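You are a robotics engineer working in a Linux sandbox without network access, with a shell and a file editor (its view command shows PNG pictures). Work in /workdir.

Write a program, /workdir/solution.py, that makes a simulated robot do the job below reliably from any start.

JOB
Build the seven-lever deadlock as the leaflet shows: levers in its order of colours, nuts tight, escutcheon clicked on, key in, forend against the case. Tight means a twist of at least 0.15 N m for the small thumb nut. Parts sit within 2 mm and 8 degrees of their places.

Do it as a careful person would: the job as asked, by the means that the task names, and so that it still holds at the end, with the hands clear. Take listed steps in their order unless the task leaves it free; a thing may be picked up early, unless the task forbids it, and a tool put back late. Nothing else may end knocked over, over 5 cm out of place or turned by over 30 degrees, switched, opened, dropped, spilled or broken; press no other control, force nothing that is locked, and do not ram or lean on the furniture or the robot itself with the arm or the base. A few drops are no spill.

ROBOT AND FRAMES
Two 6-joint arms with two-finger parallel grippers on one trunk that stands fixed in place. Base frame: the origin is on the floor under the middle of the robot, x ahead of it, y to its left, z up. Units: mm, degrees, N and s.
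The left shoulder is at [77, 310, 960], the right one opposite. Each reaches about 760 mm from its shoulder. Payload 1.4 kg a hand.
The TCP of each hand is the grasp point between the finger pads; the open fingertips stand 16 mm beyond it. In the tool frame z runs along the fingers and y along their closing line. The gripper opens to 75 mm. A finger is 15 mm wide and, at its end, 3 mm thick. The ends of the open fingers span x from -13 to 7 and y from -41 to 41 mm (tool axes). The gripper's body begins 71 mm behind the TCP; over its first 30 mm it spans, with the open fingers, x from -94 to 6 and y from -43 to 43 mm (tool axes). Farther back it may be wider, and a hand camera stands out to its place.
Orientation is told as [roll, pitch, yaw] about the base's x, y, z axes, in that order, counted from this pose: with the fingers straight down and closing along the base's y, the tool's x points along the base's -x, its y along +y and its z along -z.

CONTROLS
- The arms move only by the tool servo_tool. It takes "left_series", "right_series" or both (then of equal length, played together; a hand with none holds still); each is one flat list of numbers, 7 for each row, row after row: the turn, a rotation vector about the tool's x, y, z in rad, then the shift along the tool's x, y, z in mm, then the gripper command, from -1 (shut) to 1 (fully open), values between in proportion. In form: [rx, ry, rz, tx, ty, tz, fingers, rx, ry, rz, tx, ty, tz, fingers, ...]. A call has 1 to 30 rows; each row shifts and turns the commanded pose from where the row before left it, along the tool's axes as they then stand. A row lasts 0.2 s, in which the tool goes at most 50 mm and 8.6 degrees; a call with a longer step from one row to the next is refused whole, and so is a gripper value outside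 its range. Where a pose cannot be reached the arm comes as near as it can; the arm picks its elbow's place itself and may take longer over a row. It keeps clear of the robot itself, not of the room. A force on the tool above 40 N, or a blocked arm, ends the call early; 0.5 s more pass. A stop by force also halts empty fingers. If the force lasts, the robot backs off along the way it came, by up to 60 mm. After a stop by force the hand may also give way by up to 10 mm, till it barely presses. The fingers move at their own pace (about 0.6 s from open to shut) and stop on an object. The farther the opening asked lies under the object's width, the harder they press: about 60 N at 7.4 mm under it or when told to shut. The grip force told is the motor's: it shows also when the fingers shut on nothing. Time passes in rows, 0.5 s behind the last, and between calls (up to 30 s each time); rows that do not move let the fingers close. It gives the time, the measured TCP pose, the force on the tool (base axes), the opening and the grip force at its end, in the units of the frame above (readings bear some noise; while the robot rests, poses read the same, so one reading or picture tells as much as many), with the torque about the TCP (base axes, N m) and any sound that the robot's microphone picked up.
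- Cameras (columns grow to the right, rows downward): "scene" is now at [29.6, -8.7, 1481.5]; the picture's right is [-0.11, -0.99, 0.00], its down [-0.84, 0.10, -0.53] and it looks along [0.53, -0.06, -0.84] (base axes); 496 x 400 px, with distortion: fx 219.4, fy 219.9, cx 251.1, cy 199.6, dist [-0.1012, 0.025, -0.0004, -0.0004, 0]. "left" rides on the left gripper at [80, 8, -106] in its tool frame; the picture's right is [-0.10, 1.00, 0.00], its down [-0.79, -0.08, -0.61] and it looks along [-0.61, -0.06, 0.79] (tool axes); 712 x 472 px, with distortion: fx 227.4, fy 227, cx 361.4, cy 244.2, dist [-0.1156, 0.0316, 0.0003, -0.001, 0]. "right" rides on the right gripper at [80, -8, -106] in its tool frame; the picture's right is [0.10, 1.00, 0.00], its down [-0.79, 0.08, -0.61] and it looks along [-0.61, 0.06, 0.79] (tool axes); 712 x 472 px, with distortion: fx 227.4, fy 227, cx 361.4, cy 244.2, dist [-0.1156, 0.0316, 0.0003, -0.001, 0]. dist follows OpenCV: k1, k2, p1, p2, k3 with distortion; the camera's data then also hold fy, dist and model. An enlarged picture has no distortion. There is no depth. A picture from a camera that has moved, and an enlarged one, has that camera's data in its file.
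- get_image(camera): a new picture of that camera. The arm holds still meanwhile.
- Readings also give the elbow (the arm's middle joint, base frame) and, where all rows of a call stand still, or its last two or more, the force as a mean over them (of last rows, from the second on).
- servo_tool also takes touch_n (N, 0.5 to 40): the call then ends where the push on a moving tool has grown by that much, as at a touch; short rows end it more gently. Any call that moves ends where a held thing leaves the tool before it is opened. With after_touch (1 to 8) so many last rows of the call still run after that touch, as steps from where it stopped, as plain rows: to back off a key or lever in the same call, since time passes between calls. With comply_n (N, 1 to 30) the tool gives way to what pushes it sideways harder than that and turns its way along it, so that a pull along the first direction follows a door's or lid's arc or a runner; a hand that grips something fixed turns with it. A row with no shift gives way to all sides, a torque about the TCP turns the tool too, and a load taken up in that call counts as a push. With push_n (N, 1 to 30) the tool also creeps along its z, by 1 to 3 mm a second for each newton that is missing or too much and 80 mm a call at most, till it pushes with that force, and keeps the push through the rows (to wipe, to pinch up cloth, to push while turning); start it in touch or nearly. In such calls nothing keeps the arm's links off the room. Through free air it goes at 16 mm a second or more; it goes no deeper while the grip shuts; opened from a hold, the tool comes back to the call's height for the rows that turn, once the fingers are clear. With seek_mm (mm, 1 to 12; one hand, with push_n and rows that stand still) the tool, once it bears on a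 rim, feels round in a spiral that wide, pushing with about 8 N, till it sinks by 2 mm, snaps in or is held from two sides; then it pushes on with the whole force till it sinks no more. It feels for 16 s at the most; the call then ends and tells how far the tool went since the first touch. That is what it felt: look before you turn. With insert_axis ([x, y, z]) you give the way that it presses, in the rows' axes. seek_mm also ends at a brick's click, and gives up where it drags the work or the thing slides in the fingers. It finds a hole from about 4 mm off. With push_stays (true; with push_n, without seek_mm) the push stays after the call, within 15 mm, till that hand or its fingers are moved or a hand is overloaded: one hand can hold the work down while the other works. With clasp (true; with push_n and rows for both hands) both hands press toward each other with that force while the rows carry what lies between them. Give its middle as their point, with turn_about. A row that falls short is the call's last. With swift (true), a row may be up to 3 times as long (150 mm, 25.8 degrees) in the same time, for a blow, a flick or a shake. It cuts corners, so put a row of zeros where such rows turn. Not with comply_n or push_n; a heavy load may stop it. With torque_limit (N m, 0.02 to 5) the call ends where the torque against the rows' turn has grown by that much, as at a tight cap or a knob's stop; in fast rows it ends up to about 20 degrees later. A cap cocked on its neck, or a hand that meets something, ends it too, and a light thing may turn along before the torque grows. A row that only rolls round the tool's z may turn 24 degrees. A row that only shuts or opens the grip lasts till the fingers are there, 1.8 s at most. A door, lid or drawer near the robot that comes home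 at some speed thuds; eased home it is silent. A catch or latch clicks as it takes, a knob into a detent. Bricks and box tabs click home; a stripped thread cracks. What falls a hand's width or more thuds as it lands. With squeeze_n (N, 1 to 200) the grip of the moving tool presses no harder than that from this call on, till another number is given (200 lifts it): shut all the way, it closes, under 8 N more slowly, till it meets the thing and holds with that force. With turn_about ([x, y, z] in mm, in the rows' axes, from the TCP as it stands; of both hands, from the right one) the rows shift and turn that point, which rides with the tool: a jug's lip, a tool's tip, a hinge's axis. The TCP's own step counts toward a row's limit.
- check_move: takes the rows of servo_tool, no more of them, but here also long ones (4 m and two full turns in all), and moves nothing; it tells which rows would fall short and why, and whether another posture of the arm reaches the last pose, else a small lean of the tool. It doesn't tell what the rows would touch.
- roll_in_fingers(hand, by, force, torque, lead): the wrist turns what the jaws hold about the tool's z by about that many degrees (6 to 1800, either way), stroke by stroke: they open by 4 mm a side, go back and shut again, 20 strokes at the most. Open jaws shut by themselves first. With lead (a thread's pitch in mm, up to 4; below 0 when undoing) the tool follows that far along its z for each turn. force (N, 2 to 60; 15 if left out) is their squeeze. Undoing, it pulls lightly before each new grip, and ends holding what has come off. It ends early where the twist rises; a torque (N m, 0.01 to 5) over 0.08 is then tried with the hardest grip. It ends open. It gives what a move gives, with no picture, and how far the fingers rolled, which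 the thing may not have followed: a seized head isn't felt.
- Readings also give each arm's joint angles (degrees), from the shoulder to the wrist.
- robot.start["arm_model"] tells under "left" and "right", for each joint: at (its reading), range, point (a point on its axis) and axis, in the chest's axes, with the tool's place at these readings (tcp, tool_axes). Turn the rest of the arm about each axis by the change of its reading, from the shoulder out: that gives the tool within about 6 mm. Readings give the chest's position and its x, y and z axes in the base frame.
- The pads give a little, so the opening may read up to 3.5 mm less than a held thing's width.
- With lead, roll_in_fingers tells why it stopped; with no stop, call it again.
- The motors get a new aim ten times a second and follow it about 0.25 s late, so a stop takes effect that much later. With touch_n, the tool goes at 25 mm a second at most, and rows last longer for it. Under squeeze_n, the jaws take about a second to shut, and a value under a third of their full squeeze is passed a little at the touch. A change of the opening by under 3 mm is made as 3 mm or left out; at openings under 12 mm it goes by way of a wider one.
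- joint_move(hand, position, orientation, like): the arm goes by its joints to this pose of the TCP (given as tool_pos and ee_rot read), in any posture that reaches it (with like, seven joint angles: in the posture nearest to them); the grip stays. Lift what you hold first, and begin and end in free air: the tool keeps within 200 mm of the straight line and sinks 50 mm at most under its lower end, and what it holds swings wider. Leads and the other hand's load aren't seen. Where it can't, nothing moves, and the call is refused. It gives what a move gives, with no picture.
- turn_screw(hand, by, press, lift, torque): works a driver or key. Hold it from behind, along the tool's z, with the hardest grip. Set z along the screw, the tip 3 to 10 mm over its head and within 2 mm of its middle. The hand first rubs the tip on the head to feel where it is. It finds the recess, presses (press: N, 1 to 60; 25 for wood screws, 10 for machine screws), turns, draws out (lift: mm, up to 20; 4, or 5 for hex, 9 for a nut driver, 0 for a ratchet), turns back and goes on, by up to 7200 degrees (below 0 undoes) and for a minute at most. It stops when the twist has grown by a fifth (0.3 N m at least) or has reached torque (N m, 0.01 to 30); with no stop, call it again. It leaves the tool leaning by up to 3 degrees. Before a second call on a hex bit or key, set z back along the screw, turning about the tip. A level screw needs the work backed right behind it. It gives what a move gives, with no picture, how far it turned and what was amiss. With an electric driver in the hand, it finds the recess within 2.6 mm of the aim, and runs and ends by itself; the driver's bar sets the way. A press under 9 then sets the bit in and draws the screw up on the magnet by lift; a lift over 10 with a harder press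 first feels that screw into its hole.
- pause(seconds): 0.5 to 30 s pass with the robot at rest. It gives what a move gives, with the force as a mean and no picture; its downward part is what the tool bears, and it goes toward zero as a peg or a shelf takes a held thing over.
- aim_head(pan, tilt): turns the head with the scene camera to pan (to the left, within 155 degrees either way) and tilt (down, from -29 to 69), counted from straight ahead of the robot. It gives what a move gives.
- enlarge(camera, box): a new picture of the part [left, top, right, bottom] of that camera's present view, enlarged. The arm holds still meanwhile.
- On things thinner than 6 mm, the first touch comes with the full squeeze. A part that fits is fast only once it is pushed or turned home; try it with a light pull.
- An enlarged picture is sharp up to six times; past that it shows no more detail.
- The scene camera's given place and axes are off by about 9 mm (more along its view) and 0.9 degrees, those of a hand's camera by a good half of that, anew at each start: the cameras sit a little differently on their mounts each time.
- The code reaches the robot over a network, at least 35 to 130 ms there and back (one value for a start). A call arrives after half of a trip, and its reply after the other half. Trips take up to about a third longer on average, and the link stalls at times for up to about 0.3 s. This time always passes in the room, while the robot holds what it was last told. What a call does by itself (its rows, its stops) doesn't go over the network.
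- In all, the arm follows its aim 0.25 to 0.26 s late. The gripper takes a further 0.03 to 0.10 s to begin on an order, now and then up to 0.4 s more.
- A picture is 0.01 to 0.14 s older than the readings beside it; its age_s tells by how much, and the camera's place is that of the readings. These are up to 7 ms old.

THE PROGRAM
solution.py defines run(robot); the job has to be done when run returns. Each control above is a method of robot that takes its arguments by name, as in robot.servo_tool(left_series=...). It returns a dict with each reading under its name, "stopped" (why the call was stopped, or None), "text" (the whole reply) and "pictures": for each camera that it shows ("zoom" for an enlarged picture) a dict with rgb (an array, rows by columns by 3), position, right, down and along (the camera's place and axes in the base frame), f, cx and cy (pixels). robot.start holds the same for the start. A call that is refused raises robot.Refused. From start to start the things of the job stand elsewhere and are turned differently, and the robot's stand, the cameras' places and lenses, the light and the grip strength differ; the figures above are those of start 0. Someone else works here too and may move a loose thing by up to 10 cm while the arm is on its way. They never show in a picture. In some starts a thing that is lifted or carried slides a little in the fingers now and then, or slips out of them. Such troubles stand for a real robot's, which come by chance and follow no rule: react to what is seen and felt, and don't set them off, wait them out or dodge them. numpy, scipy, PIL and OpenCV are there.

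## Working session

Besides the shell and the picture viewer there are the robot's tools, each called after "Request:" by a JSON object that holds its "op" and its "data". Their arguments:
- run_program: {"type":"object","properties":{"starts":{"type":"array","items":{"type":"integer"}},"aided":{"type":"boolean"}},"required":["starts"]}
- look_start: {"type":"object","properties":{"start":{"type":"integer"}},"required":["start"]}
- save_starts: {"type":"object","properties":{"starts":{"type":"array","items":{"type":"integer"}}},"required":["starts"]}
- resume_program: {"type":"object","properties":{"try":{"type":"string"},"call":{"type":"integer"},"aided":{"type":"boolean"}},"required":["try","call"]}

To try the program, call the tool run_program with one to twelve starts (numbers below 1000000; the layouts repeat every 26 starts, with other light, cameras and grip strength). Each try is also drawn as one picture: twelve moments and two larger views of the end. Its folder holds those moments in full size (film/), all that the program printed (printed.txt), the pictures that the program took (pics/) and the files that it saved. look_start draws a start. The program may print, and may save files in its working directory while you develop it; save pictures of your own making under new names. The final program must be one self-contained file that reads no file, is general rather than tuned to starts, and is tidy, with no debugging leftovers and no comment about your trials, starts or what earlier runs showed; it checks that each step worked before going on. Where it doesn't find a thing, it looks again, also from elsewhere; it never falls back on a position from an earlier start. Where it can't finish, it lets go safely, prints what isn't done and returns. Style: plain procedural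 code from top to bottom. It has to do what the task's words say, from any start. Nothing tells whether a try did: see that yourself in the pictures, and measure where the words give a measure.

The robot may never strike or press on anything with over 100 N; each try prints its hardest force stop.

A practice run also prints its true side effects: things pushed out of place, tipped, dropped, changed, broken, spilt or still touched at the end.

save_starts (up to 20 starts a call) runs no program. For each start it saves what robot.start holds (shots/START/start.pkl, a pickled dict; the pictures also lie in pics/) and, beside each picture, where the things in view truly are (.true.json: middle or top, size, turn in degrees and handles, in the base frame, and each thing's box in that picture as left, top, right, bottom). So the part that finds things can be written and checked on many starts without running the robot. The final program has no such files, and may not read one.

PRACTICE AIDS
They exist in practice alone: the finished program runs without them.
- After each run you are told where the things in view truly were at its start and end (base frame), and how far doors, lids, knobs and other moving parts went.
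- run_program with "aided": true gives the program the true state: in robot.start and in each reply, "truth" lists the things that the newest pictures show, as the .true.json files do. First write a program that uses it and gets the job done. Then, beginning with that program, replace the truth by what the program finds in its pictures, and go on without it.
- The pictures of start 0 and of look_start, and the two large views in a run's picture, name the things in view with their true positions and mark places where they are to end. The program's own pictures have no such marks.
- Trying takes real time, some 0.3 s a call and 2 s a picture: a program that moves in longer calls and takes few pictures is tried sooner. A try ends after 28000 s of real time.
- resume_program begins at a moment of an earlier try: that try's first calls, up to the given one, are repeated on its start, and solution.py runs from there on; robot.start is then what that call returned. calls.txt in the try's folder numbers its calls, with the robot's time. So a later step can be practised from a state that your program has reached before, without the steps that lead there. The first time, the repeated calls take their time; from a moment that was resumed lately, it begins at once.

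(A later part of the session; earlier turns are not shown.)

```bash
cd /workdir/dev; cat fit.py job.py
```

```text
from grasp import *

# ---------------------------------------------------------------- putting parts in
# For each kind: where the fingertips push it home, their opening, the part's axis that they close along, and the force.
PUSHES = {
    "guide": ((0, 0, 22.5), 8, 0, 6),
    "slide": ((8, 0, TAIL), 0, 1, 6),
    "lever": ((-6, 0, LEVER), 0, 1, 6),
    "cover": ((0, 8, COVER), 0, 1, 6),
    "escutcheon": ((0, 0, 12), 11, 0, 30),
    "key": ((0, 0, 70), 0, 1, 5),
    "forend": ((2, 0, 28), 0, 1, 6),
}


def off_seat(thing):
    """How far the held part is from its seat along the way in, and its greatest miss across that way."""
    own = corners(thing.shape, np.eye(4))[:4] * (0.7, 0.7, 1) if thing.kind != "nut" else np.zeros((1, 3))
    miss = apply(held_pose(), own) - apply(thing.seat, own)
    along = miss @ way_in(thing)
    return along.mean(), np.linalg.norm(miss - np.outer(along, way_in(thing)), axis=1).max()


def hand_for(thing, distance):
    """The hand's pose that has the held part so far from its seat."""
    return shifted(thing.seat, way_in(thing) * distance) @ inv(S.in_hand)


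def post_watcher(side):
    """Takes the other hand to where its camera sees the held part from the side, well clear of the hand that holds it."""
    other, maps = "left" if side == "right" else "right", height_maps()
    mount = S.arms[other].mount
    spots = apply(held_pose(), surface(S.held.shape["quads"], 5.0))
    middle, options = spots.mean(0), []
    around = middle + np.mgrid[-50:51:25, -50:51:25, -40:41:20].reshape(3, -1).T
    quads, own = screens({"name": other, "pose": np.eye(4)}, near(middle)), apply(inv(mount), fingers(75)["quads"])
    for x, y, z in product(range(220, 601, 60), middle[1] + SIGN[other] * np.array([280, 340]), TABLE + np.array([140, 200, 260])):
        for aside, lean in product((-30, -15, 0, 15, 30), (-40, -25, -10)):
            T = tool_pose((x, y, z), np.degrees(np.arctan2(middle[1] - y, middle[0] - x)) + aside, lean)
            C = inv(T @ mount)
            _, down, depth = apply(C, middle)
            if down < 0.2 * depth and abs(y) < 520 and reach_cost(other, [T]) + trunk_cost(other, T, 75) < 2:
                if hidden(apply(C, around), own).mean() < 0.03 and hand_room(maps, T, 75, "wide") > 40:
                    a, b = (P[:3, 3] - middle for P in (T @ mount, camera(side)))
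                    shown = 1 - hidden(apply(C, spots), apply(C, quads)).mean()
                    options.append((shown * np.linalg.norm(np.cross(a, b)) / (a @ a), T))
    if options:
        note("watch", other, len(options), max(options, key=lambda option: option[0]))
        S.arms[other].opening, S.watching = 75.0, other
        go_over(other, max(options, key=lambda option: option[0])[1], 30)


def sight_held():
    """Measures where the hand and its part truly are; False where the pictures do not tell."""
    views = [look_at_lock(side) for side in (S.working, S.watching) if side]
    return bool(views[0] and find_in_hand([view for view in views if view]))


def peck(side, thing, aim, depth):
    """Brings the held part up to its way in, always from the same side, and on to depth before aim; gives the arm's miss."""
    def at(distance):
        return inverse(side, shifted(aim, way_in(thing) * distance) @ inv(S.in_hand))

    start, entry = at(thing.clear + 4.5), at(thing.clear)
    aside = np.where(start - entry < -0.05, -1, 1) * (0.4, 0, 0, 0, 0.3, 1.0)
    goals = [start + aside * s for s in (0, 0.5, 1, 1, 0.5, 0, 0)]
    glide(side, goals + [at(d) for d in np.linspace(thing.clear + 4.5, depth, 8)[1:]], free=False)
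    return held_pose()


def feed_in(side, thing, goal):
    """Tries the held part at its way in till it enters, each time where the tries so far make that likeliest."""
    lead, turn, way = np.zeros(3), 0.0, way_in(thing)
    across = np.delete(thing.seat[:3, :3], 0 if thing.kind == "forend" else 2, 1)
    sight = across.T @ (thing.seat - camera(side))[:3, 3]
    sight /= np.linalg.norm(sight)
    places = np.mgrid[-3:3.1:0.2, -3:3.1:0.2].reshape(2, -1).T
    odds = np.exp(-np.hypot(places @ sight / (0.6 if S.watching else 1.2), places @ (sight[1], -sight[0]) / 0.4))
    unseen = 0
    for k in range(14 if S.watching else 7):
        place = thing.seat[:3, 3] + across @ places[odds.argmax()]
        depth = max(thing.clear - 6, goal - 1.5 if goal > 2.5 else -4) if k else thing.clear + 2
        P = peck(side, thing, pose(place + lead, rot(way * turn) @ thing.seat[:3, :3]), depth)
        miss = P[:3, 3] - place
        lead = np.clip(lead - 0.8 * (miss - way * (miss @ way if k else depth)), -6, 6)
        turn = np.clip(turn - 0.8 * rotvec(P[:3, :3] @ thing.seat[:3, :3].T) @ way, -3, 3)
        unseen = 0 if sight_held() else unseen + 1
        distance, miss = off_seat(thing)
        note("peck", k, distance - thing.clear, inv(thing.seat) @ held_pose())
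        if unseen == 3 or miss > 12:
            return False
        if k and distance < thing.clear - 1.4 and miss < 4:
            return True
        if k and distance > thing.clear + 1.2:
            lead -= way
        elif k:
            stalled = across.T @ (held_pose() - thing.seat)[:3, 3]
            odds *= 1 - 0.85 * np.exp(-((places - stalled) ** 2).sum(1) / 0.7)
            odds *= np.exp(0.3 / k ** 2 * (thing.clear - distance) * (places @ sight))
    return False


def wiggle(side, thing, start, end, radius):
    """Takes the held part from start to end along its way in, circling and twisting a little so that it finds its fit."""
    rows = 28 if radius else 6
    across = np.delete(thing.seat[:3, :3], 0 if thing.kind == "forend" else 2, 1)
    stop = thing.seat[:3, 0] * 3.0 * (thing.kind == "slide")
    goals = []
    for k in range(1, rows + 1):
        size = radius * min(k / 22, (rows - k) / 3, 1)
        centre = thing.seat[:3, 3] + stop + way_in(thing) * (start + (end - start) * min(k / 5, 1))
        P = pose(centre + size * across @ (np.cos(k * 0.9), np.sin(k * 0.9)), rot(way_in(thing) * 0.6 * size * np.sin(k * 0.55)) @ thing.seat[:3, :3])
        goals.append(inverse(side, P @ inv(S.in_hand)))
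    return glide(side, goals, free=False)


def sink(side, thing, goal):
    """Lowers the held part under a light push till it is no farther than goal from its seat; False where it sticks."""
    stalls, after = 0, off_seat(thing)[0]
    while after > goal + 1.2:
        if stalls and after < goal + (3.5 if thing.kind == "lever" else 2):
            break
        if stalls == 3:
            return False
        before = after
        wiggle(side, thing, before, max(before - 9, goal - (1 if thing.kind in SHORT else 4)), (0, 3, 6)[stalls])
        after, miss = off_seat(thing)
        note("sink", stalls, before, after, miss, S.now[side + "_wrist_force"])
        stalls = 0 if after < before - 4 else stalls + 1
    return True


def press(side, force, point):
    """Leans on what the hand touches at the point with a force (N), then eases off."""
    start, load = hand(side), load_angles(side, force, point)
    goal = inverse(side, shifted(start, 3 * force / np.linalg.norm(force)))
    if glide(side, [goal] * 20, False, np.outer(np.r_[np.linspace(0, 1, 17), 1, 1, 1], load)):
        note("press", force, S.now[side + "_wrist_force"], (hand(side) - start)[:3, 3], S.clicks)
        glide(side, [goal] * 8, False, np.outer(1 - eased(8), load))


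def push_home(thing, distance, harder=0.0):
    """Pushes a part that is so far from its seat home with the fingertips; gives the hand that did it."""
    spot, opening, axis, force = PUSHES[thing.kind]
    way = -way_in(thing)
    point = apply(thing.seat, spot) - distance * way
    maps, options = height_maps(thing), []
    finger = FINGER_POINTS + (0, opening / 2, 0)
    for side in SIGN:
        for yaw in yaw_of(thing.seat) + np.arange(0, 360, 15):
            for lean in LEANS:
                T = tool_pose((0, 0, 0), yaw, lean)
                tips = apply(T, np.concatenate([finger, finger * (1, -1, 1)]))
                tips = tips[tips[:, 2] < tips[:, 2].min() + 14]
                first = tips[tips @ way > (tips @ way).max() - 0.3].mean(0)
                T = shifted(T, point - first - 6 * way)
                end = shifted(T, way * (distance + 6))
                cost = reach_cost(side, (T, shifted(T, (0, 0, 25)), end))
                if cost < np.inf and first[2] < tips[:, 2].min() + 5 and min(hand_room(maps, P, opening, "tight") for P in (T, end)) > -0.5:
                    askew = np.linalg.norm(np.cross(T[:3, 1], thing.seat[:3, axis]))
                    options.append((cost + lean_cost(lean) + 3 * askew + 2 * (side != S.working), side, T))
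    if not options:
        raise Stuck(f"no fingertip reaches the {thing.kind} to push it home")
    _, side, T = min(options, key=lambda option: option[0])
    note("push", side, T)
    S.arms[side].opening = float(opening)
    travel(side, shifted(T, (0, 0, 20)))
    look_at_lock(side)
    move(side, T, 4, within=1.2)
    glide(side, line(side, T, shifted(T, way * (distance + 6)), 1.5), free=False)
    press(side, (force + harder) * way, point)
    move(side, T, 3)
    move(side, shifted(T, (0, 0, 30)), 5)
    return side


def measure_seated(side, thing):
    """Looks at a part in the lock; gives its pose in its seat's frame, or None where it does not show there."""
    set_jaws(side, 75)
    view = look_at_lock(side)
    if view is None:
        return None
    guess, hide = inv(view["pose"]) @ thing.seat, screens(view, near(thing.seat[:3, 3], thing))
    starts = [guess @ pose(inv(thing.seat)[:3, :3] @ way_in(thing) * d) for d in np.arange(0, thing.clear + 3, 2.5)]
    fits = [refine(view, looks(thing), T, T, (2, 2, 2, 1, 1, 1.5), hide, (4, 2.5, 1.5, 1)) for T in starts]
    T, score = max(fits, key=lambda fit: fit[1] + 0.05 * (fit is fits[0]))
    note("seated", thing, score, fits[0][1], inv(guess) @ T)
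    found = inv(guess) @ T
    return found if score > (0.33 if thing.kind == "cover" else 0.44) and not (thing.kind == "lever" and found[2, 3] < -1.8) else None


def look_again(thing):
    """Measures a part in the lock from other sides; gives the hand and what measure_seated gives."""
    maps, tried = height_maps(), [joints(S.working)]
    options = [(side, q) for side in SIGN for q in viewpoints(side, thing.seat[:3, 3], maps, 85)]
    for _ in range(min(2, len(options))):
        side, q = max(options, key=lambda option: min(abs(option[1][5] - seen[5]) for seen in tried) + 100 * (option[0] == S.working))
        tried.append(q)
        travel(side, forward(side, q))
        found = measure_seated(side, thing)
        if found is not None:
            return side, found
    return S.working, None


def see_home(side, thing, clicks):
    """Checks that a part that was let go sits in its place, and pushes it where it does not; False where it has to be taken again."""
    for pushes in range(4):
        found = measure_seated(side, thing)
        if found is None:
            side, found = look_again(thing)
        if found is None:
            find_again(thing)
            return False
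        thing.pose, thing.perched = thing.seat @ found, True
        high = (thing.pose - thing.seat)[:3, 3] @ way_in(thing)
        aside = np.linalg.norm((thing.pose - thing.seat)[:3, 3] - high * way_in(thing))
        fast = thing.kind != "escutcheon" or S.clicks > clicks and pushes > 0
        if thing.kind == "nut":
            return high < 10 and aside < 3
        if aside > 3 or pushes == 3:
            break
        if high < 1.7 and gap(thing.pose, thing.seat)[1] < 4.5 and fast:
            return True
        side = push_home(thing, max(high, 0), 3 * pushes)
    return aside < 3 and high < 2.4 and fast


def put_in(side, thing, width):
    """Takes the held part to its seat and lets it go there; False where it does not go in."""
    maps = height_maps()
    travel(side, shifted(hand_for(thing, thing.clear + 4), (0, 0, 6)))
    for attempt in range(4 if thing.kind in ON_EDGE else 3):
        if not S.watching and (attempt or thing.kind in ("escutcheon", *ON_EDGE)):
            post_watcher(side)
        sight_held()
        goal = 5.0 if thing.kind == "nut" else SHORT.get(thing.kind) or release_height(maps, hand_for(thing, 0), width)
        if feed_in(side, thing, goal) and sink(side, thing, goal):
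            note("before release", goal, off_seat(thing))
            let_go(side, maps, thing.clear - 2.8 - off_seat(thing)[0])
            return True
        move(side, shifted(hand(side), way_in(thing) * (thing.clear + 5 - off_seat(thing)[0])), 3)
    return False


def after_slip(side, thing):
    """Takes the empty hand clear; True where the part fell right at its seat, else it is looked for."""
    thing.pose, S.held = held_pose(), None
    note("SLIPPED", thing, thing.pose)
    glide(side, [joints(side)], free=False)
    set_jaws(side, S.width + 4)
    move(side, shifted(hand(side), (0, 0, 35)), 4)
    if np.linalg.norm((thing.pose - thing.seat)[:2, 3]) < (12 if thing.kind == "forend" else 5):
        return True
    find_again(thing)
    return False


def install(thing):
    """Fetches a part and puts it in, by way of the bare top where it has to be turned over or taken anew."""
    failures = 0
    for _ in range(24):
        plan = plan_for(thing)
        if plan is None:
            find_again(thing)
            plan = plan_for(thing)
        if plan is None:
            raise Stuck(f"no hand can take the {thing.kind} to its place")
        side, clicks = plan.side, S.clicks
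        note("plan", thing, side, plan.grip.pose, plan.here, plan.there, plan.opening, plan.spot)
        try:
            if not pick(thing, plan):
                continue
            if plan.spot is not None:
                set_down(side, plan.spot)
                continue
            thing.seat = plan.seat
            if not put_in(side, thing, plan.grip.width):
                failures += 1
                if failures == 3:
                    raise Stuck(f"the {thing.kind} does not go in")
                set_down(side)
                continue
            if thing.kind in SHORT:
                side = push_home(thing, SHORT[thing.kind])
        except Slipped:
            if not after_slip(side, thing):
                continue
        if see_home(side, thing, clicks):
            thing.pose, thing.built = shifted(thing.seat, (0, 0, 5.0 * (thing.kind == "nut"))), True
            return
    raise Stuck(f"the {thing.kind} cannot be taken")


# ---------------------------------------------------------------- the nuts
STROKE_STEP = 7.5


def stroke_for(nut):
    """The arm, and the poses of its best clockwise stroke round a nut at its seat."""
    maps, best = height_maps(nut), (-np.inf, None, None)
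    for side in SIGN:
        for lean in LEANS:
            poses = [pose(nut.seat[:3, 3]) @ grip_pose(yaw, lean, 0, 0, 3) for yaw in np.arange(180, -181, -STROKE_STEP)]
            costs = [reach_cost(side, (T, shifted(T, (0, 0, 20)))) if hand_room(maps, T, 36, "near") > 1 else np.inf for T in poses]
            for count in range(4, 26):
                for k in range(len(poses) - count + 1):
                    worth = count - 3 * max(costs[k:k + count]) - 2 * lean_cost(lean) + 3 * (side == S.working)
                    if worth > best[0]:
                        best = (worth, side, poses[k:k + count])
    if best[1] is None:
        raise Stuck("no hand can turn the nut")
    return best[1:]


def nut_height(side, nut):
    """Measures how far a nut on its stud stands above its seat."""
    view = look_at_lock(side)
    if view:
        starts = [inv(view["pose"]) @ shifted(nut.seat, (0, 0, z)) for z in np.arange(0, 12, 1.5)]
        hide = screens(view, of_kind("escutcheon"))
        fits = [refine(view, nut.shape, T, T, (0.3, 0.3, 0.01, 0.5, 0.5, 1.5), hide, (3, 2, 1.5, 1)) for T in starts]
        T, score = max(fits, key=lambda fit: fit[1])
        note("nut", score, [round(f[1], 2) for f in fits])
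        nut.pose = flat(*nut.seat[:2, 3], (view["pose"] @ T)[2, 3])
    return nut.pose[2, 3] - nut.seat[2, 3]


def run_down(side, nut, stroke):
    """Turns a nut down with a grip so light that it slips when the nut seats; False where the nut does not get there."""
    span = STROKE_STEP * (len(stroke) - 1)
    heights, spare, patience = [], 850.0, int(1800 / span)
    while spare > 0:
        heights.append(nut_height(side, nut))
        note("height", heights[-1], nutyaw())
        height = np.median(heights[-3:])
        if height < 1.5:
            spare -= span
        elif len(heights) > patience + 2 and np.median(heights[-patience - 3:-patience]) - height < 0.8:
            return False
        poses = [shifted(T, (0, 0, max(height - 0.5, 0))) for T in stroke]
        move(side, poses[0], 3, within=2.0)
        set_jaws(side, 0, 12)
        glide(side, [inverse(side, shifted(T, (0, 0, -2))) for T in poses], free=False)
        set_jaws(side, 36)
        glide(side, [inverse(side, T) for T in poses[::-1]])
    return True


def nip_up(side, nut, stroke):
    """Turns a seated nut on with the hardest grip, till it holds the wrist back through a quarter turn, or for a whole turn."""
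    centre, span = pose(nut.seat[:3, 3]), min(STROKE_STEP * (len(stroke) - 1), 45)
    held_back = 0.0
    for _ in range(int(540 / span)):
        look_at_lock(side)
        move(side, stroke[0], 3, within=1.0)
        set_jaws(side, 0)
        start = hand(side)
        glide(side, [inverse(side, centre @ flat(yaw=-a) @ inv(centre) @ start) for a in np.linspace(0, span, 16)], free=False)
        lag, twist = span + yaw_of(hand(side) @ inv(start)), S.now[side + "_moment"][2]
        note("nip", lag, twist, S.now[side + "_opening"], nutyaw())
        held_back += span * (S.now[side + "_opening"] > 17) * (1 if lag > 0.7 or twist > 0.15 else 0.25)
        glide(side, [joints(side)] * 2, free=False)
        set_jaws(side, 36)
        if held_back >= 90:
            return True
    return False


def tighten(nut):
    side, stroke = stroke_for(nut)
    note("stroke", side, len(stroke), stroke[0])
    S.arms[side].opening = 36.0
    travel(side, shifted(stroke[0], (0, 0, 22)))
    tight = run_down(side, nut, stroke) and nip_up(side, nut, stroke)
    move(side, shifted(hand(side), (0, 0, 25)), 5)
    if not tight:
        raise Stuck("a nut does not come tight")
from fit import *

# ---------------------------------------------------------------- the job


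def begin(robot):
    S.robot, S.now = robot, dict(robot.start)
    S.things, S.stands, S.clicks = [], [], 0
    S.held = S.in_hand = S.working = S.watching = None
    pictures = robot.start["pictures"]
    S.lenses = {name: {"f": p["f"], "cx": p["cx"], "cy": p["cy"], "dist": p["dist"], "size": np.array(p["rgb"].shape[1::-1], float)}
                for name, p in pictures.items()}
    S.arms = {side: SimpleNamespace(offset=np.zeros(6), usual=np.zeros(6), sag=np.zeros(6), way=np.zeros(6), opening=75.0, lost=False,
                                    mount=inv(read_pose(S.now, side)) @ camera_pose(pictures[side])) for side in SIGN}
    for side in SIGN:
        anchor(side)
    for side in sorted(SIGN, key=lambda side: -S.now[side + "_tool_pos"][1] * SIGN[side]):
        S.working = side
        park()


def prepare():
    """Reads the leaflet, finds all things and learns the errors of the arms and cameras."""
    for pan, tilt in ((0, 56), (0, 48), (12, 52), (-12, 52)):
        command("aim_head", pan=pan, tilt=tilt)
        S.head, S.things = camera_pose(command("get_image", camera="scene")["pictures"]["scene"]), []
        S.colours = read_leaflet()
        view = survey()
        if S.colours and of_kind("case"):
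            break
    else:
        raise Stuck("the leaflet or the case is nowhere to be seen")
    for side, sign in SIGN.items():
        places = [(110, -60 * sign, 0), (50, -160 * sign, 30)]
        while not find_fingers(side):
            if not places:
                raise Stuck(f"the {side} hand's camera does not show the fingers")
            travel(side, shifted(PARK[side], places.pop()), 35)
    calibrate()
    find_missing()
    S.ground = cv2.convexHull(np.float32(np.concatenate([corners(looks(t), t.pose)[:, :2] for t in S.things])))
    for lever in of_kind("lever"):
        lever.colour = lever_colour({**view, "pose": S.head}, lever)


def build_order():
    """The parts in the leaflet's order, each with its seat in the lock's frame and how far from the seat it comes free."""
    levers = of_kind("lever")
    order = linear_sum_assignment(colour_gaps(S.colours, [lever.colour for lever in levers]))[1]
    steps = [(of_kind("guide")[0], flat(*POCKET, FLOOR), 3.0), (of_kind("slide")[0], flat(13.5, PIVOT[1], FLOOR), PIVOT_TOP - FLOOR)]
    for k, i in enumerate(order):
        z = FLOOR + TAIL + k * LEVER
        steps.append((levers[i], flat(PIVOT[0] + 23, PIVOT[1], z), PIVOT_TOP - z))
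    steps.append((of_kind("cover")[0], flat(z=RIM), STUD_TOP - RIM))
    steps += [(nut, flat(*stud, RIM + COVER), STUD_TOP - RIM - COVER) for nut, stud in zip(of_kind("nut"), STUDS)]
    steps.append((of_kind("escutcheon")[0], flat(*POCKET, RIM + COVER - 4), 4.1))
    steps.append((of_kind("key")[0], flat(POCKET[0], POCKET[1] + 3.45, FLOOR), RIM + COVER + 8 - FLOOR))
    steps.append((of_kind("forend")[0], flat(52, 0, 18.1), 17.0))
    for thing, seat, clear in steps:
        thing.seat, thing.clear = of_kind("case")[0].pose @ seat, clear
    return [thing for thing, _, _ in steps]


def give_up(why, undone):
    """Tells what is not done, lays down what is held and takes the hands away."""
    print(f"Stopped: {why}. Not done: {undone}.")
    try:
        if S.held:
            set_down(S.working)
        park()
    except (Stuck, Slipped, S.robot.Refused):
        print("The hands could not be taken clear.")


def run(robot):
    to_do = None
    try:
        begin(robot)
        prepare()
        to_do = build_order()
        note("ORDER", to_do)
        while to_do:
            install(to_do[0])
            if to_do[0].kind == "nut":
                note("SAVE", "nut")
                tighten(to_do[0])
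            note("SAVE", to_do[0].kind)
            to_do.pop(0)
        park()
        print("The deadlock is built.")
    except (Stuck, robot.Refused) as why:
        give_up(why, "the whole job" if to_do is None else ", ".join(thing.kind for thing in to_do) or "taking the hands clear")
```

```bash
cd /workdir/dev; cat act.py x2.py harness.py
```

```text
from itertools import product
from types import SimpleNamespace
from parts import *
from see import *

# ---------------------------------------------------------------- working the robot
STIFFNESS = np.array([80.0, 80, 80, 10, 10, 10])    # N m for each radian that a joint is off its aim
FRICTION = np.array([0.14, 0.38, 0.32, 0.25, 0.18, 0.26])    # degrees by which a joint trails its aim
MOST_SAG = np.array([20.0, 20, 20, 4, 4, 4])    # mm and degrees by which the hand may be aimed beyond its goal
S = SimpleNamespace()    # all that is known: the last readings, the arms, the things


class Stuck(Exception):
    """The job cannot go on."""


class Slipped(Exception):
    """The held part has left the fingers."""


def command(control, **args):
    reply = getattr(S.robot, control)(**args)
    S.now.update(reply)
    S.clicks += "click" in reply["text"] or "snap" in reply["text"]
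    return reply


def read_joints(side):
    return inverse(side, read_pose(S.now, side))


def joints(side):
    """The arm's true joint angles."""
    return read_joints(side) + S.arms[side].offset


def hand(side):
    return forward(side, joints(side))


def camera(side):
    return hand(side) @ S.arms[side].mount


def aim_for(side, q):
    """The aim at which the arm comes to rest with the true joint angles q."""
    arm = S.arms[side]
    T = forward(side, q - arm.offset)
    return inverse(side, pose(T[:3, 3] + arm.sag[:3], rot(arm.sag[3:]) @ T[:3, :3]))


def learn_sag(side, q, gain):
    """Corrects later aims by how far the arm has come to rest from the joint angles q."""
    arm, A, B = S.arms[side], hand(side), forward(side, q)
    arm.sag = np.clip(arm.sag + gain * np.r_[B[:3, 3] - A[:3, 3], rotvec(B[:3, :3] @ A[:3, :3].T)], -MOST_SAG, MOST_SAG)


def anchor(side):
    """Sets the arm's aim afresh, near where it is."""
    arm = S.arms[side]
    arm.aim = aim_for(side, joints(side))
    T = forward(side, arm.aim)
    turn = Rotation.from_matrix(T[:3, :3] @ FINGERS_DOWN).as_euler("xyz", degrees=True)
    try:
        command("joint_move", hand=side, position=T[:3, 3].tolist(), orientation=turn.tolist(), like=S.now[side + "_joint angles"])
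    except S.robot.Refused:
        arm.aim = read_joints(side)


def steps(side, a, b):
    """Poses from the joint angles a to b, none farther from the last than a row can go."""
    mm, degrees = gap(forward(side, a), forward(side, b))
    if mm < 45 and degrees < 8 and abs(b - a).max() < 12:
        return [forward(side, b)]
    return steps(side, a, (a + b) / 2) + steps(side, (a + b) / 2, b)


def send(side, aims, **options):
    """Plays joint aims as rows; False where the arm was stopped or fell short."""
    arm = S.arms[side]
    rows, q, C = [], arm.aim, forward(side, arm.aim)
    for aim in np.clip(aims, Q_LOW, Q_HIGH):
        for T in steps(side, q, aim):
            D, C = inv(C) @ T, T
            rows.append([*np.radians(rotvec(D[:3, :3])), *D[:3, 3], arm.opening / 37.5 - 1])
        q = aim
    for k in range(0, len(rows), 30):
        reply = command("servo_tool", **{side + "_series": np.ravel(rows[k:k + 30]).tolist()}, **options)
        gone = S.held is not None and ("left the tool" in reply["text"] or reply[S.working + "_opening"] < 0.4 * S.width)
        if gone or reply["stopped"] or "out of reach" in reply["text"]:
            arm.aim, arm.lost = read_joints(side), True
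            if gone:
                raise Slipped
            return False
    arm.aim = q
    return True


def glide(side, goals, free=True, extra=0.0):
    """Leads the arm through true joint angles, aiming ahead of them by the joints' friction and sag, and by extra.

    False where it was stopped, or was held back on a way that should be free.
    """
    arm = S.arms[side]
    q, aims = joints(side), []
    for goal, more in zip(goals, np.broadcast_to(extra, (len(goals), 6))):
        arm.way = np.clip(arm.way + (goal - q) / 0.04, -1, 1)
        aims.append(aim_for(side, goal) + arm.way * FRICTION + more)
        q = goal
    done = send(side, aims)
    if done and free:
        if gap(hand(side), forward(side, q))[0] > 18:
            send(side, [aim_for(side, joints(side))] * 2)
            arm.lost = True
            return False
        learn_sag(side, q, 0.45)
    return done


def eased(n):
    return 0.5 - 0.5 * np.cos(np.pi * np.arange(1, n + 1) / n)


def line(side, A, B, pace):
    """Joint angles along a straight way, about pace mm a row."""
    mm, degrees = gap(A, B)
    return [inverse(side, blend(A, B, s)) for s in eased(int(max(mm / pace, degrees / 4)) + 2)]


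def settle(side, T):
    """Brings the hand to T from close by, with a fading shake that frees the joints from their friction."""
    arm, goal = S.arms[side], inverse(side, T)
    shake = [FRICTION * (1, 1, -1, 1, 1, 1) * size * (-1) ** k for k, size in enumerate(np.linspace(2.3, 0.7, 8)) for _ in range(2)]
    arm.way = np.zeros(6)
    done = send(side, [aim_for(side, goal) + step for step in (*shake, 0)])
    if done:
        learn_sag(side, goal, 0.7)
    return done


def move(side, T, pace=8.0, within=None):
    """Moves the hand straight to T, and corrects till it is within so many mm."""
    if gap(hand(side), T)[0] > 4 or within is None:
        if not glide(side, line(side, hand(side), T, pace)):
            return False
    for _ in range(3):
        if within is None or gap(hand(side), T)[0] < within:
            break
        if not settle(side, T):
            return False
    return True


def set_jaws(side, opening, squeeze=200.0):
    arm = S.arms[side]
    arm.opening = float(np.clip(opening, 0, 75))
    send(side, [arm.aim], squeeze_n=squeeze)
    return S.now[side + "_opening"]


def load_angles(side, force, point=None):
    """How far the joints' aims must lie beyond them for the hand to press with that force (N) at that point."""
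    T = hand(side)
    moment = np.zeros(3) if point is None else np.cross(point - T[:3, 3], force)
    return np.degrees(jacobian(side, joints(side)).T @ np.r_[force, moment] / 1000 / STIFFNESS)


def lens_pixels(name, P):
    """Where points (camera frame) lie in a camera's plain picture."""
    lens = S.lenses[name]
    xy = np.clip(P[:, :2] / np.maximum(P[:, 2:], 10), -2, 2)
    r2 = (xy ** 2).sum(1, keepdims=True)
    return xy * (1 + lens["dist"][0] * r2 + lens["dist"][1] * r2 ** 2) * lens["f"] + (lens["cx"], lens["cy"])


def enlarge(name, low, high):
    """An enlarged picture that holds the pixels from low to high."""
    size = S.lenses[name]["size"]
    half = size * np.clip(((high - low) / size).max(), 1 / 6, 1) / 2
    mid = np.clip((low + high) / 2, half, size - half)
    return command("enlarge", camera=name, box=[int(v) for v in (*(mid - half), *(mid + half))])["pictures"]["zoom"]


def eye(name):
    """The true pose of a camera."""
    return S.head if name == "scene" else camera(name)


def look(name, points):
    """An enlarged view round the points (base frame)."""
    uv = lens_pixels(name, apply(inv(eye(name)), points))
    uv = np.clip(uv, 0, S.lenses[name]["size"])
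    return {**make_view(enlarge(name, uv.min(0), uv.max(0))), "pose": eye(name), "name": name}


def corners(shape, T, margin=0.0):
    points = np.concatenate([shape["quads"].reshape(-1, 3), shape["ends"].reshape(-1, 3)])
    low, high = points.min(0) - margin, points.max(0) + margin
    return apply(T, [np.where([k & 1, k & 2, k & 4], high, low) for k in range(8)])
import sys; sys.path.insert(0,'/workdir/dev')
from harness import *
NM={'deadlock slide':'slide','key guide':'guide','keyhole escutcheon':'escutcheon','deadlock lever':'lever','small thumb nut':'nut','deadlock cover':'cover','deadlock key':'key','deadlock forend':'forend'}
LAY=pickle.load(open('/workdir/dev/layouts.pkl','rb'))
INJ=[]
_go=F.go_over
def go_over(side,T,margin):
    if INJ and S.held is not None and side==S.working and not S.arms[side].lost:
        where=INJ.pop(0); S.arms[side].offset=S.arms[side].usual; way=F.way_over(side,F.hand(side),T,margin)
        ps=np.array([(F.forward(side,q)@S.in_hand)[:2,3] for q in way]); d=np.linalg.norm(ps-ps[0 if where>=0 else -1],axis=1)
        k=int(np.argmin(abs(d-abs(where))))+1
        F.glide(side,way[:k]); F.set_jaws(side,S.width+14); note('INJECT',S.held,where); S.arms[side].lost=True; raise F.Slipped
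    return _go(side,T,margin)
F.go_over=go_over
def truth(kind): return json.dumps([(x['centre'],x['yaw'],x['tilt']) for x in S.now.get('truth') or [] if NM.get(x['name'])==kind and np.linalg.norm(np.array(x['centre'][:2])-H['at'][:2])<40])
_fa=F.find_again
def find_again(t):
    save('lost'); _fa(t); H['at']=F.middle_of(t); note('TRUTH',t,H['at'],F.yaw_of(t.pose),F.tilt_of(t.pose),truth(t.kind)); save('found')
F.find_again=find_again
def tumble(t,k):
    for _ in range(4):
        maps=(F.height_maps(),F.height_maps(t)); now=F.rest_of(t); opts=[]; spots=F.free_spots(t,maps[1]['tight'])
        for side in F.SIGN:
            for g in F.grips_of(t,now,(t.pose@F.inv(now))[2,3]):
                P=F.lay_pose(t,g.held,g.width,F.RESTS[t.kind][k]); c,o=F.pick_cost(side,g,t.pose,maps) if P is not None else (np.inf,0)
                if c<np.inf:
                    cc,L=min(((F.lay_cost(side,L@P@g.held,o,maps[1]),L) for L in spots),key=lambda x:x[0])
                    if cc<np.inf: opts.append((c+cc,F.SimpleNamespace(side=side,grip=g,opening=o,spot=L@P)))
        if not opts: note('no tumble',t,k); return
        p=min(opts,key=lambda o:o[0])[1]; note('TUMBLE',t,k)
        try:
            if F.pick(t,p): F.set_down(p.side,p.spot); return
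        except F.Slipped: F.after_slip(p.side,t); return
def right_only(t):
    for _ in range(8):
        if F.rest_of(t)[2,2]==1: F.find_again(t)
        if F.rest_of(t)[2,2]==1: return
        p=F.plan_for(t)
        if p is None: note('NO PLAN',t); return
        note('plan',t,p.side,p.grip.pose,p.here,p.there,p.opening,p.spot)
        try:
            if F.pick(t,p): F.set_down(p.side,p.spot)
        except F.Slipped: F.after_slip(p.side,t)
def attempt(f,*a):
    try: f(*a)
    except F.Stuck as e:
        note('STUCK',str(e)); print(e)
        if S.held: F.set_down(S.working)
    INJ.clear(); save('step')
def inst(t,*inj): INJ[:]=inj; F.install(t)
def jobA():
    o=F.of_kind; g=o('guide')[0]
    attempt(tumble,g,1); attempt(inst,g); attempt(inst,o('slide')[0],-40)
    k=o('key')[0]; k.clear=23.0; attempt(inst,k,70); attempt(inst,o('forend')[0],0,60)
    e=o('escutcheon')[0]; attempt(tumble,e,1); attempt(tumble,e,5); attempt(right_only,e)
    n=o('nut')[0]; attempt(tumble,n,1); attempt(tumble,n,2); attempt(right_only,n)
def jobB():
    O=S.order; F.install(O[0]); F.install(O[1])
    inst(O[2],25,-15); save('l'); inst(O[3],-35,45); save('l'); tumble(O[4],1); inst(O[4]); save('l'); inst(O[5],-60,-1); save('l'); inst(O[6],12,-25); save('l'); inst(O[7],60); inst(O[8],-8); save('l'); inst(O[9],35,-25); save('c')
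def job(robot):
    F.begin(robot); F.prepare(); S.order=F.build_order(); save('ready'); c=F.of_kind('case')[0].pose[:2,3]
    n=min(range(20),key=lambda n:np.linalg.norm(LAY[n]['case']-c)); print('layout',n)
    (jobB if n%2 else jobA)(); F.park()
run=guard(job)
import sys,pickle,time,traceback,os,json; sys.path.insert(0,'/workdir/dev')
import numpy as np, cv2
import full as F
from full import S
np.set_printoptions(precision=1,suppress=True,linewidth=200)
H=dict(calls=0,n=0,view=None,depth=0); LOG=open('log.txt','w'); os.makedirs('v',exist_ok=True); T0=time.time()
def fmt(x):
    if isinstance(x,np.ndarray) and x.shape==(4,4): return f"[{x[0,3]:.1f} {x[1,3]:.1f} {x[2,3]:.1f}|{' '.join(f'{a:.1f}' for a in F.rotvec(x[:3,:3]))}]"
    if isinstance(x,(float,np.floating)): return f'{x:.2f}'
    if hasattr(x,'kind'): return x.kind
    if isinstance(x,(tuple,list)): return '('+' '.join(fmt(a) for a in x[:8])+')'
    if isinstance(x,dict): return '{}'
    return str(x)
def note(*a):
    if a[0]=='ORDER': S.order=list(a[1]); return save('ready')
    if a[0]=='SAVE': return save(a[1])
    print(f"{H['calls']} {S.now['time_s']:.0f}s v{H['n']}",*[fmt(x) for x in a],file=LOG,flush=True)
F.note=note
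def overlay(view,shape,T,screens,im,col):
    X,al=F.edge_points(shape,*F.outline(view,shape,T,screens,step=4))
    if not len(X): return
    P,uv,n=F.project_edges(view,T,X,al); off,w=F.nearest_edges(view,uv,n,1.0)
    for p,ww in zip(uv,w): cv2.circle(im,(int(p[0]*16),int(p[1]*16)),12,col if ww>0.3 else (255,0,0),-1,cv2.LINE_AA,4)
PEND=[]
def flush(keep=0):
    while len(PEND)>keep: flush1(PEND.pop(0))
def flush1(v):
    im=(255*(v['rgb']/255.)**.7).astype(np.uint8)
    fits=v.get('fits',{})
    if v['name']=='scene' and v['size'][0]>1000:
        for t in S.things: overlay(v,t.shape,F.inv(v['pose'])@t.pose if t.kind!='leaflet' else t.seen,None,im,(0,255,255))
    else:
        for k,(sh,T,scr,s) in enumerate(fits.values()):
            overlay(v,sh,T,scr,im,[(0,255,255),(255,255,0),(255,0,255)][k%3]); cv2.putText(im,f'{s:.2f}',(80+50*k,14),0,.5,(255,255,0),1)
    cv2.imwrite(f"v/{v['n']}.jpg",im[...,::-1])
    pickle.dump({**{k:v[k] for k in('f','c','pose','name','hand','opening')},'png':cv2.imencode('.jpg',v['rgb'],[1,97])[1],'fits':[(len(sh['ends']),T,s) for sh,T,scr,s in fits.values()],'held':v['held']},open(f"v/{v['n']}.pkl",'wb'))
def viewer(f):
    def g(*a,**k):
        flush(1); v=f(*a,**k); H['n']+=1; v['n']=H['n']; PEND.append(v); s=v['name']
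        v['hand']=F.hand(s) if s!='scene' else None; v['opening']=S.now.get(s+'_opening'); v['held']=S.held and S.held.kind; return v
    return g
F.look=viewer(F.look); F.top_view=viewer(F.top_view)
_refine=F.refine_in
def refine(sights,shape,T,*a,**k):
    T,s=_refine(sights,shape,T,*a,**k); key=len(shape['ends'])
    for view,C,screens in sights:
        d=view.setdefault('fits',{})
        if key not in d or s>d[key][3]: d[key]=(shape,C@T,screens,s)
    return T,s
F.refine_in=refine
_command=F.command
def command(control,**a):
    H['calls']+=1; r=_command(control,**a)
    ex=[l for l in r['text'].split('\n') if not l.startswith(('left_','right_','chest','head','time','stops so far','stopped in')) and 'allow a turn' not in l and l.strip()]
    if r.get('stopped') or (ex and control not in('enlarge','get_image')): note('!',control,str(r.get('stopped'))[:110],' / '.join(ex)[:300])
    return r
F.command=command
def save(name):
    d={k:v for k,v in vars(S).items() if k!='robot'}; d['now']={k:v for k,v in S.now.items() if k not in('pictures','truth')}
    pickle.dump((d,H['calls'],H['n']),open(f"cp_{H['calls']}.pkl",'wb')); note('CHECKPOINT',name,f'real {time.time()-T0:.0f}')
def load(robot,path):
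    d,H['calls'],H['n']=pickle.load(open(path,'rb')); vars(S).update(d); S.robot=robot; S.now.update(robot.start); vars(S).setdefault('watching',None)
    for t in S.things:
        if t.kind!='lever': t.shape=F.SHAPES[t.kind]
        vars(t).setdefault('perched',False); vars(t).setdefault('home',t.pose)
        if t.stand is not None: t.stand=F.STANDS[t.kind][1]
    if not hasattr(S,'ground'): S.ground=cv2.convexHull(np.float32(np.concatenate([F.corners(F.looks(t),t.pose)[:,:2] for t in S.things]+[s['quads'].reshape(-1,3)[:,:2] for s in S.stands])))
def guard(f):
    def run(robot):
        try: f(robot)
        except Exception: print(traceback.format_exc()[-900:]); LOG.write(traceback.format_exc())
        flush(); LOG.flush()
    return run
GL=[]
_glide=F.glide
def glide(side,goals,free=True,extra=0.0):
    arm=S.arms[side]; q0=F.joints(side); a0=arm.aim.copy(); r=_glide(side,goals,free,extra); q1=F.joints(side)
    with open('glide.txt','a') as f, np.printoptions(precision=2,floatmode='fixed',sign=' '):
        print(H['calls'],side[0],len(goals),'F' if free else 'C','q',q1.round(),'sag',arm.sag.round(1),'err',q1-goals[-1],'lag',arm.aim-F.read_joints(side),'mm',(F.hand(side)-F.forward(side,goals[-1]))[:3,3].round(1),'f',np.array(S.now[side+'_wrist_force']).round(0),file=f)
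    return r
F.glide=glide
def photo(n=3,sides=('left','right'),dist=60):
    case=F.of_kind('case')[0]
    for side in sides:
        maps=F.height_maps(); opts=F.viewpoints(side,F.apply(case.pose,(0,0,40)),maps,dist); vis=[]
        for _ in range(min(n,len(opts))):
            sp=[min([np.linalg.norm(q-v) for v in vis],default=-abs(q[5])) for q in opts]; vis.append(opts[int(np.argmax(sp))])
            S.arms[side].opening=75; F.travel(side,F.forward(side,vis[-1]),20); F.look_at_lock(side)
def nutyaw(): return [t["yaw"] for t in S.now.get("truth") or [] if "nut" in t["name"] and t["centre"][2] > 780]
F.nutyaw=nutyaw
def go_on(path,count=99):
    def run(robot):
        load(robot,path); to_do=[t for t in S.order if not t.built][:count]
        try:
            for t in to_do:
                F.install(t)
                if t.kind=='nut': save('nut'); F.tighten(t)
                save(t.kind)
            F.park()
        except F.Stuck as e: F.give_up(e,'rest')
    return guard(run)
```

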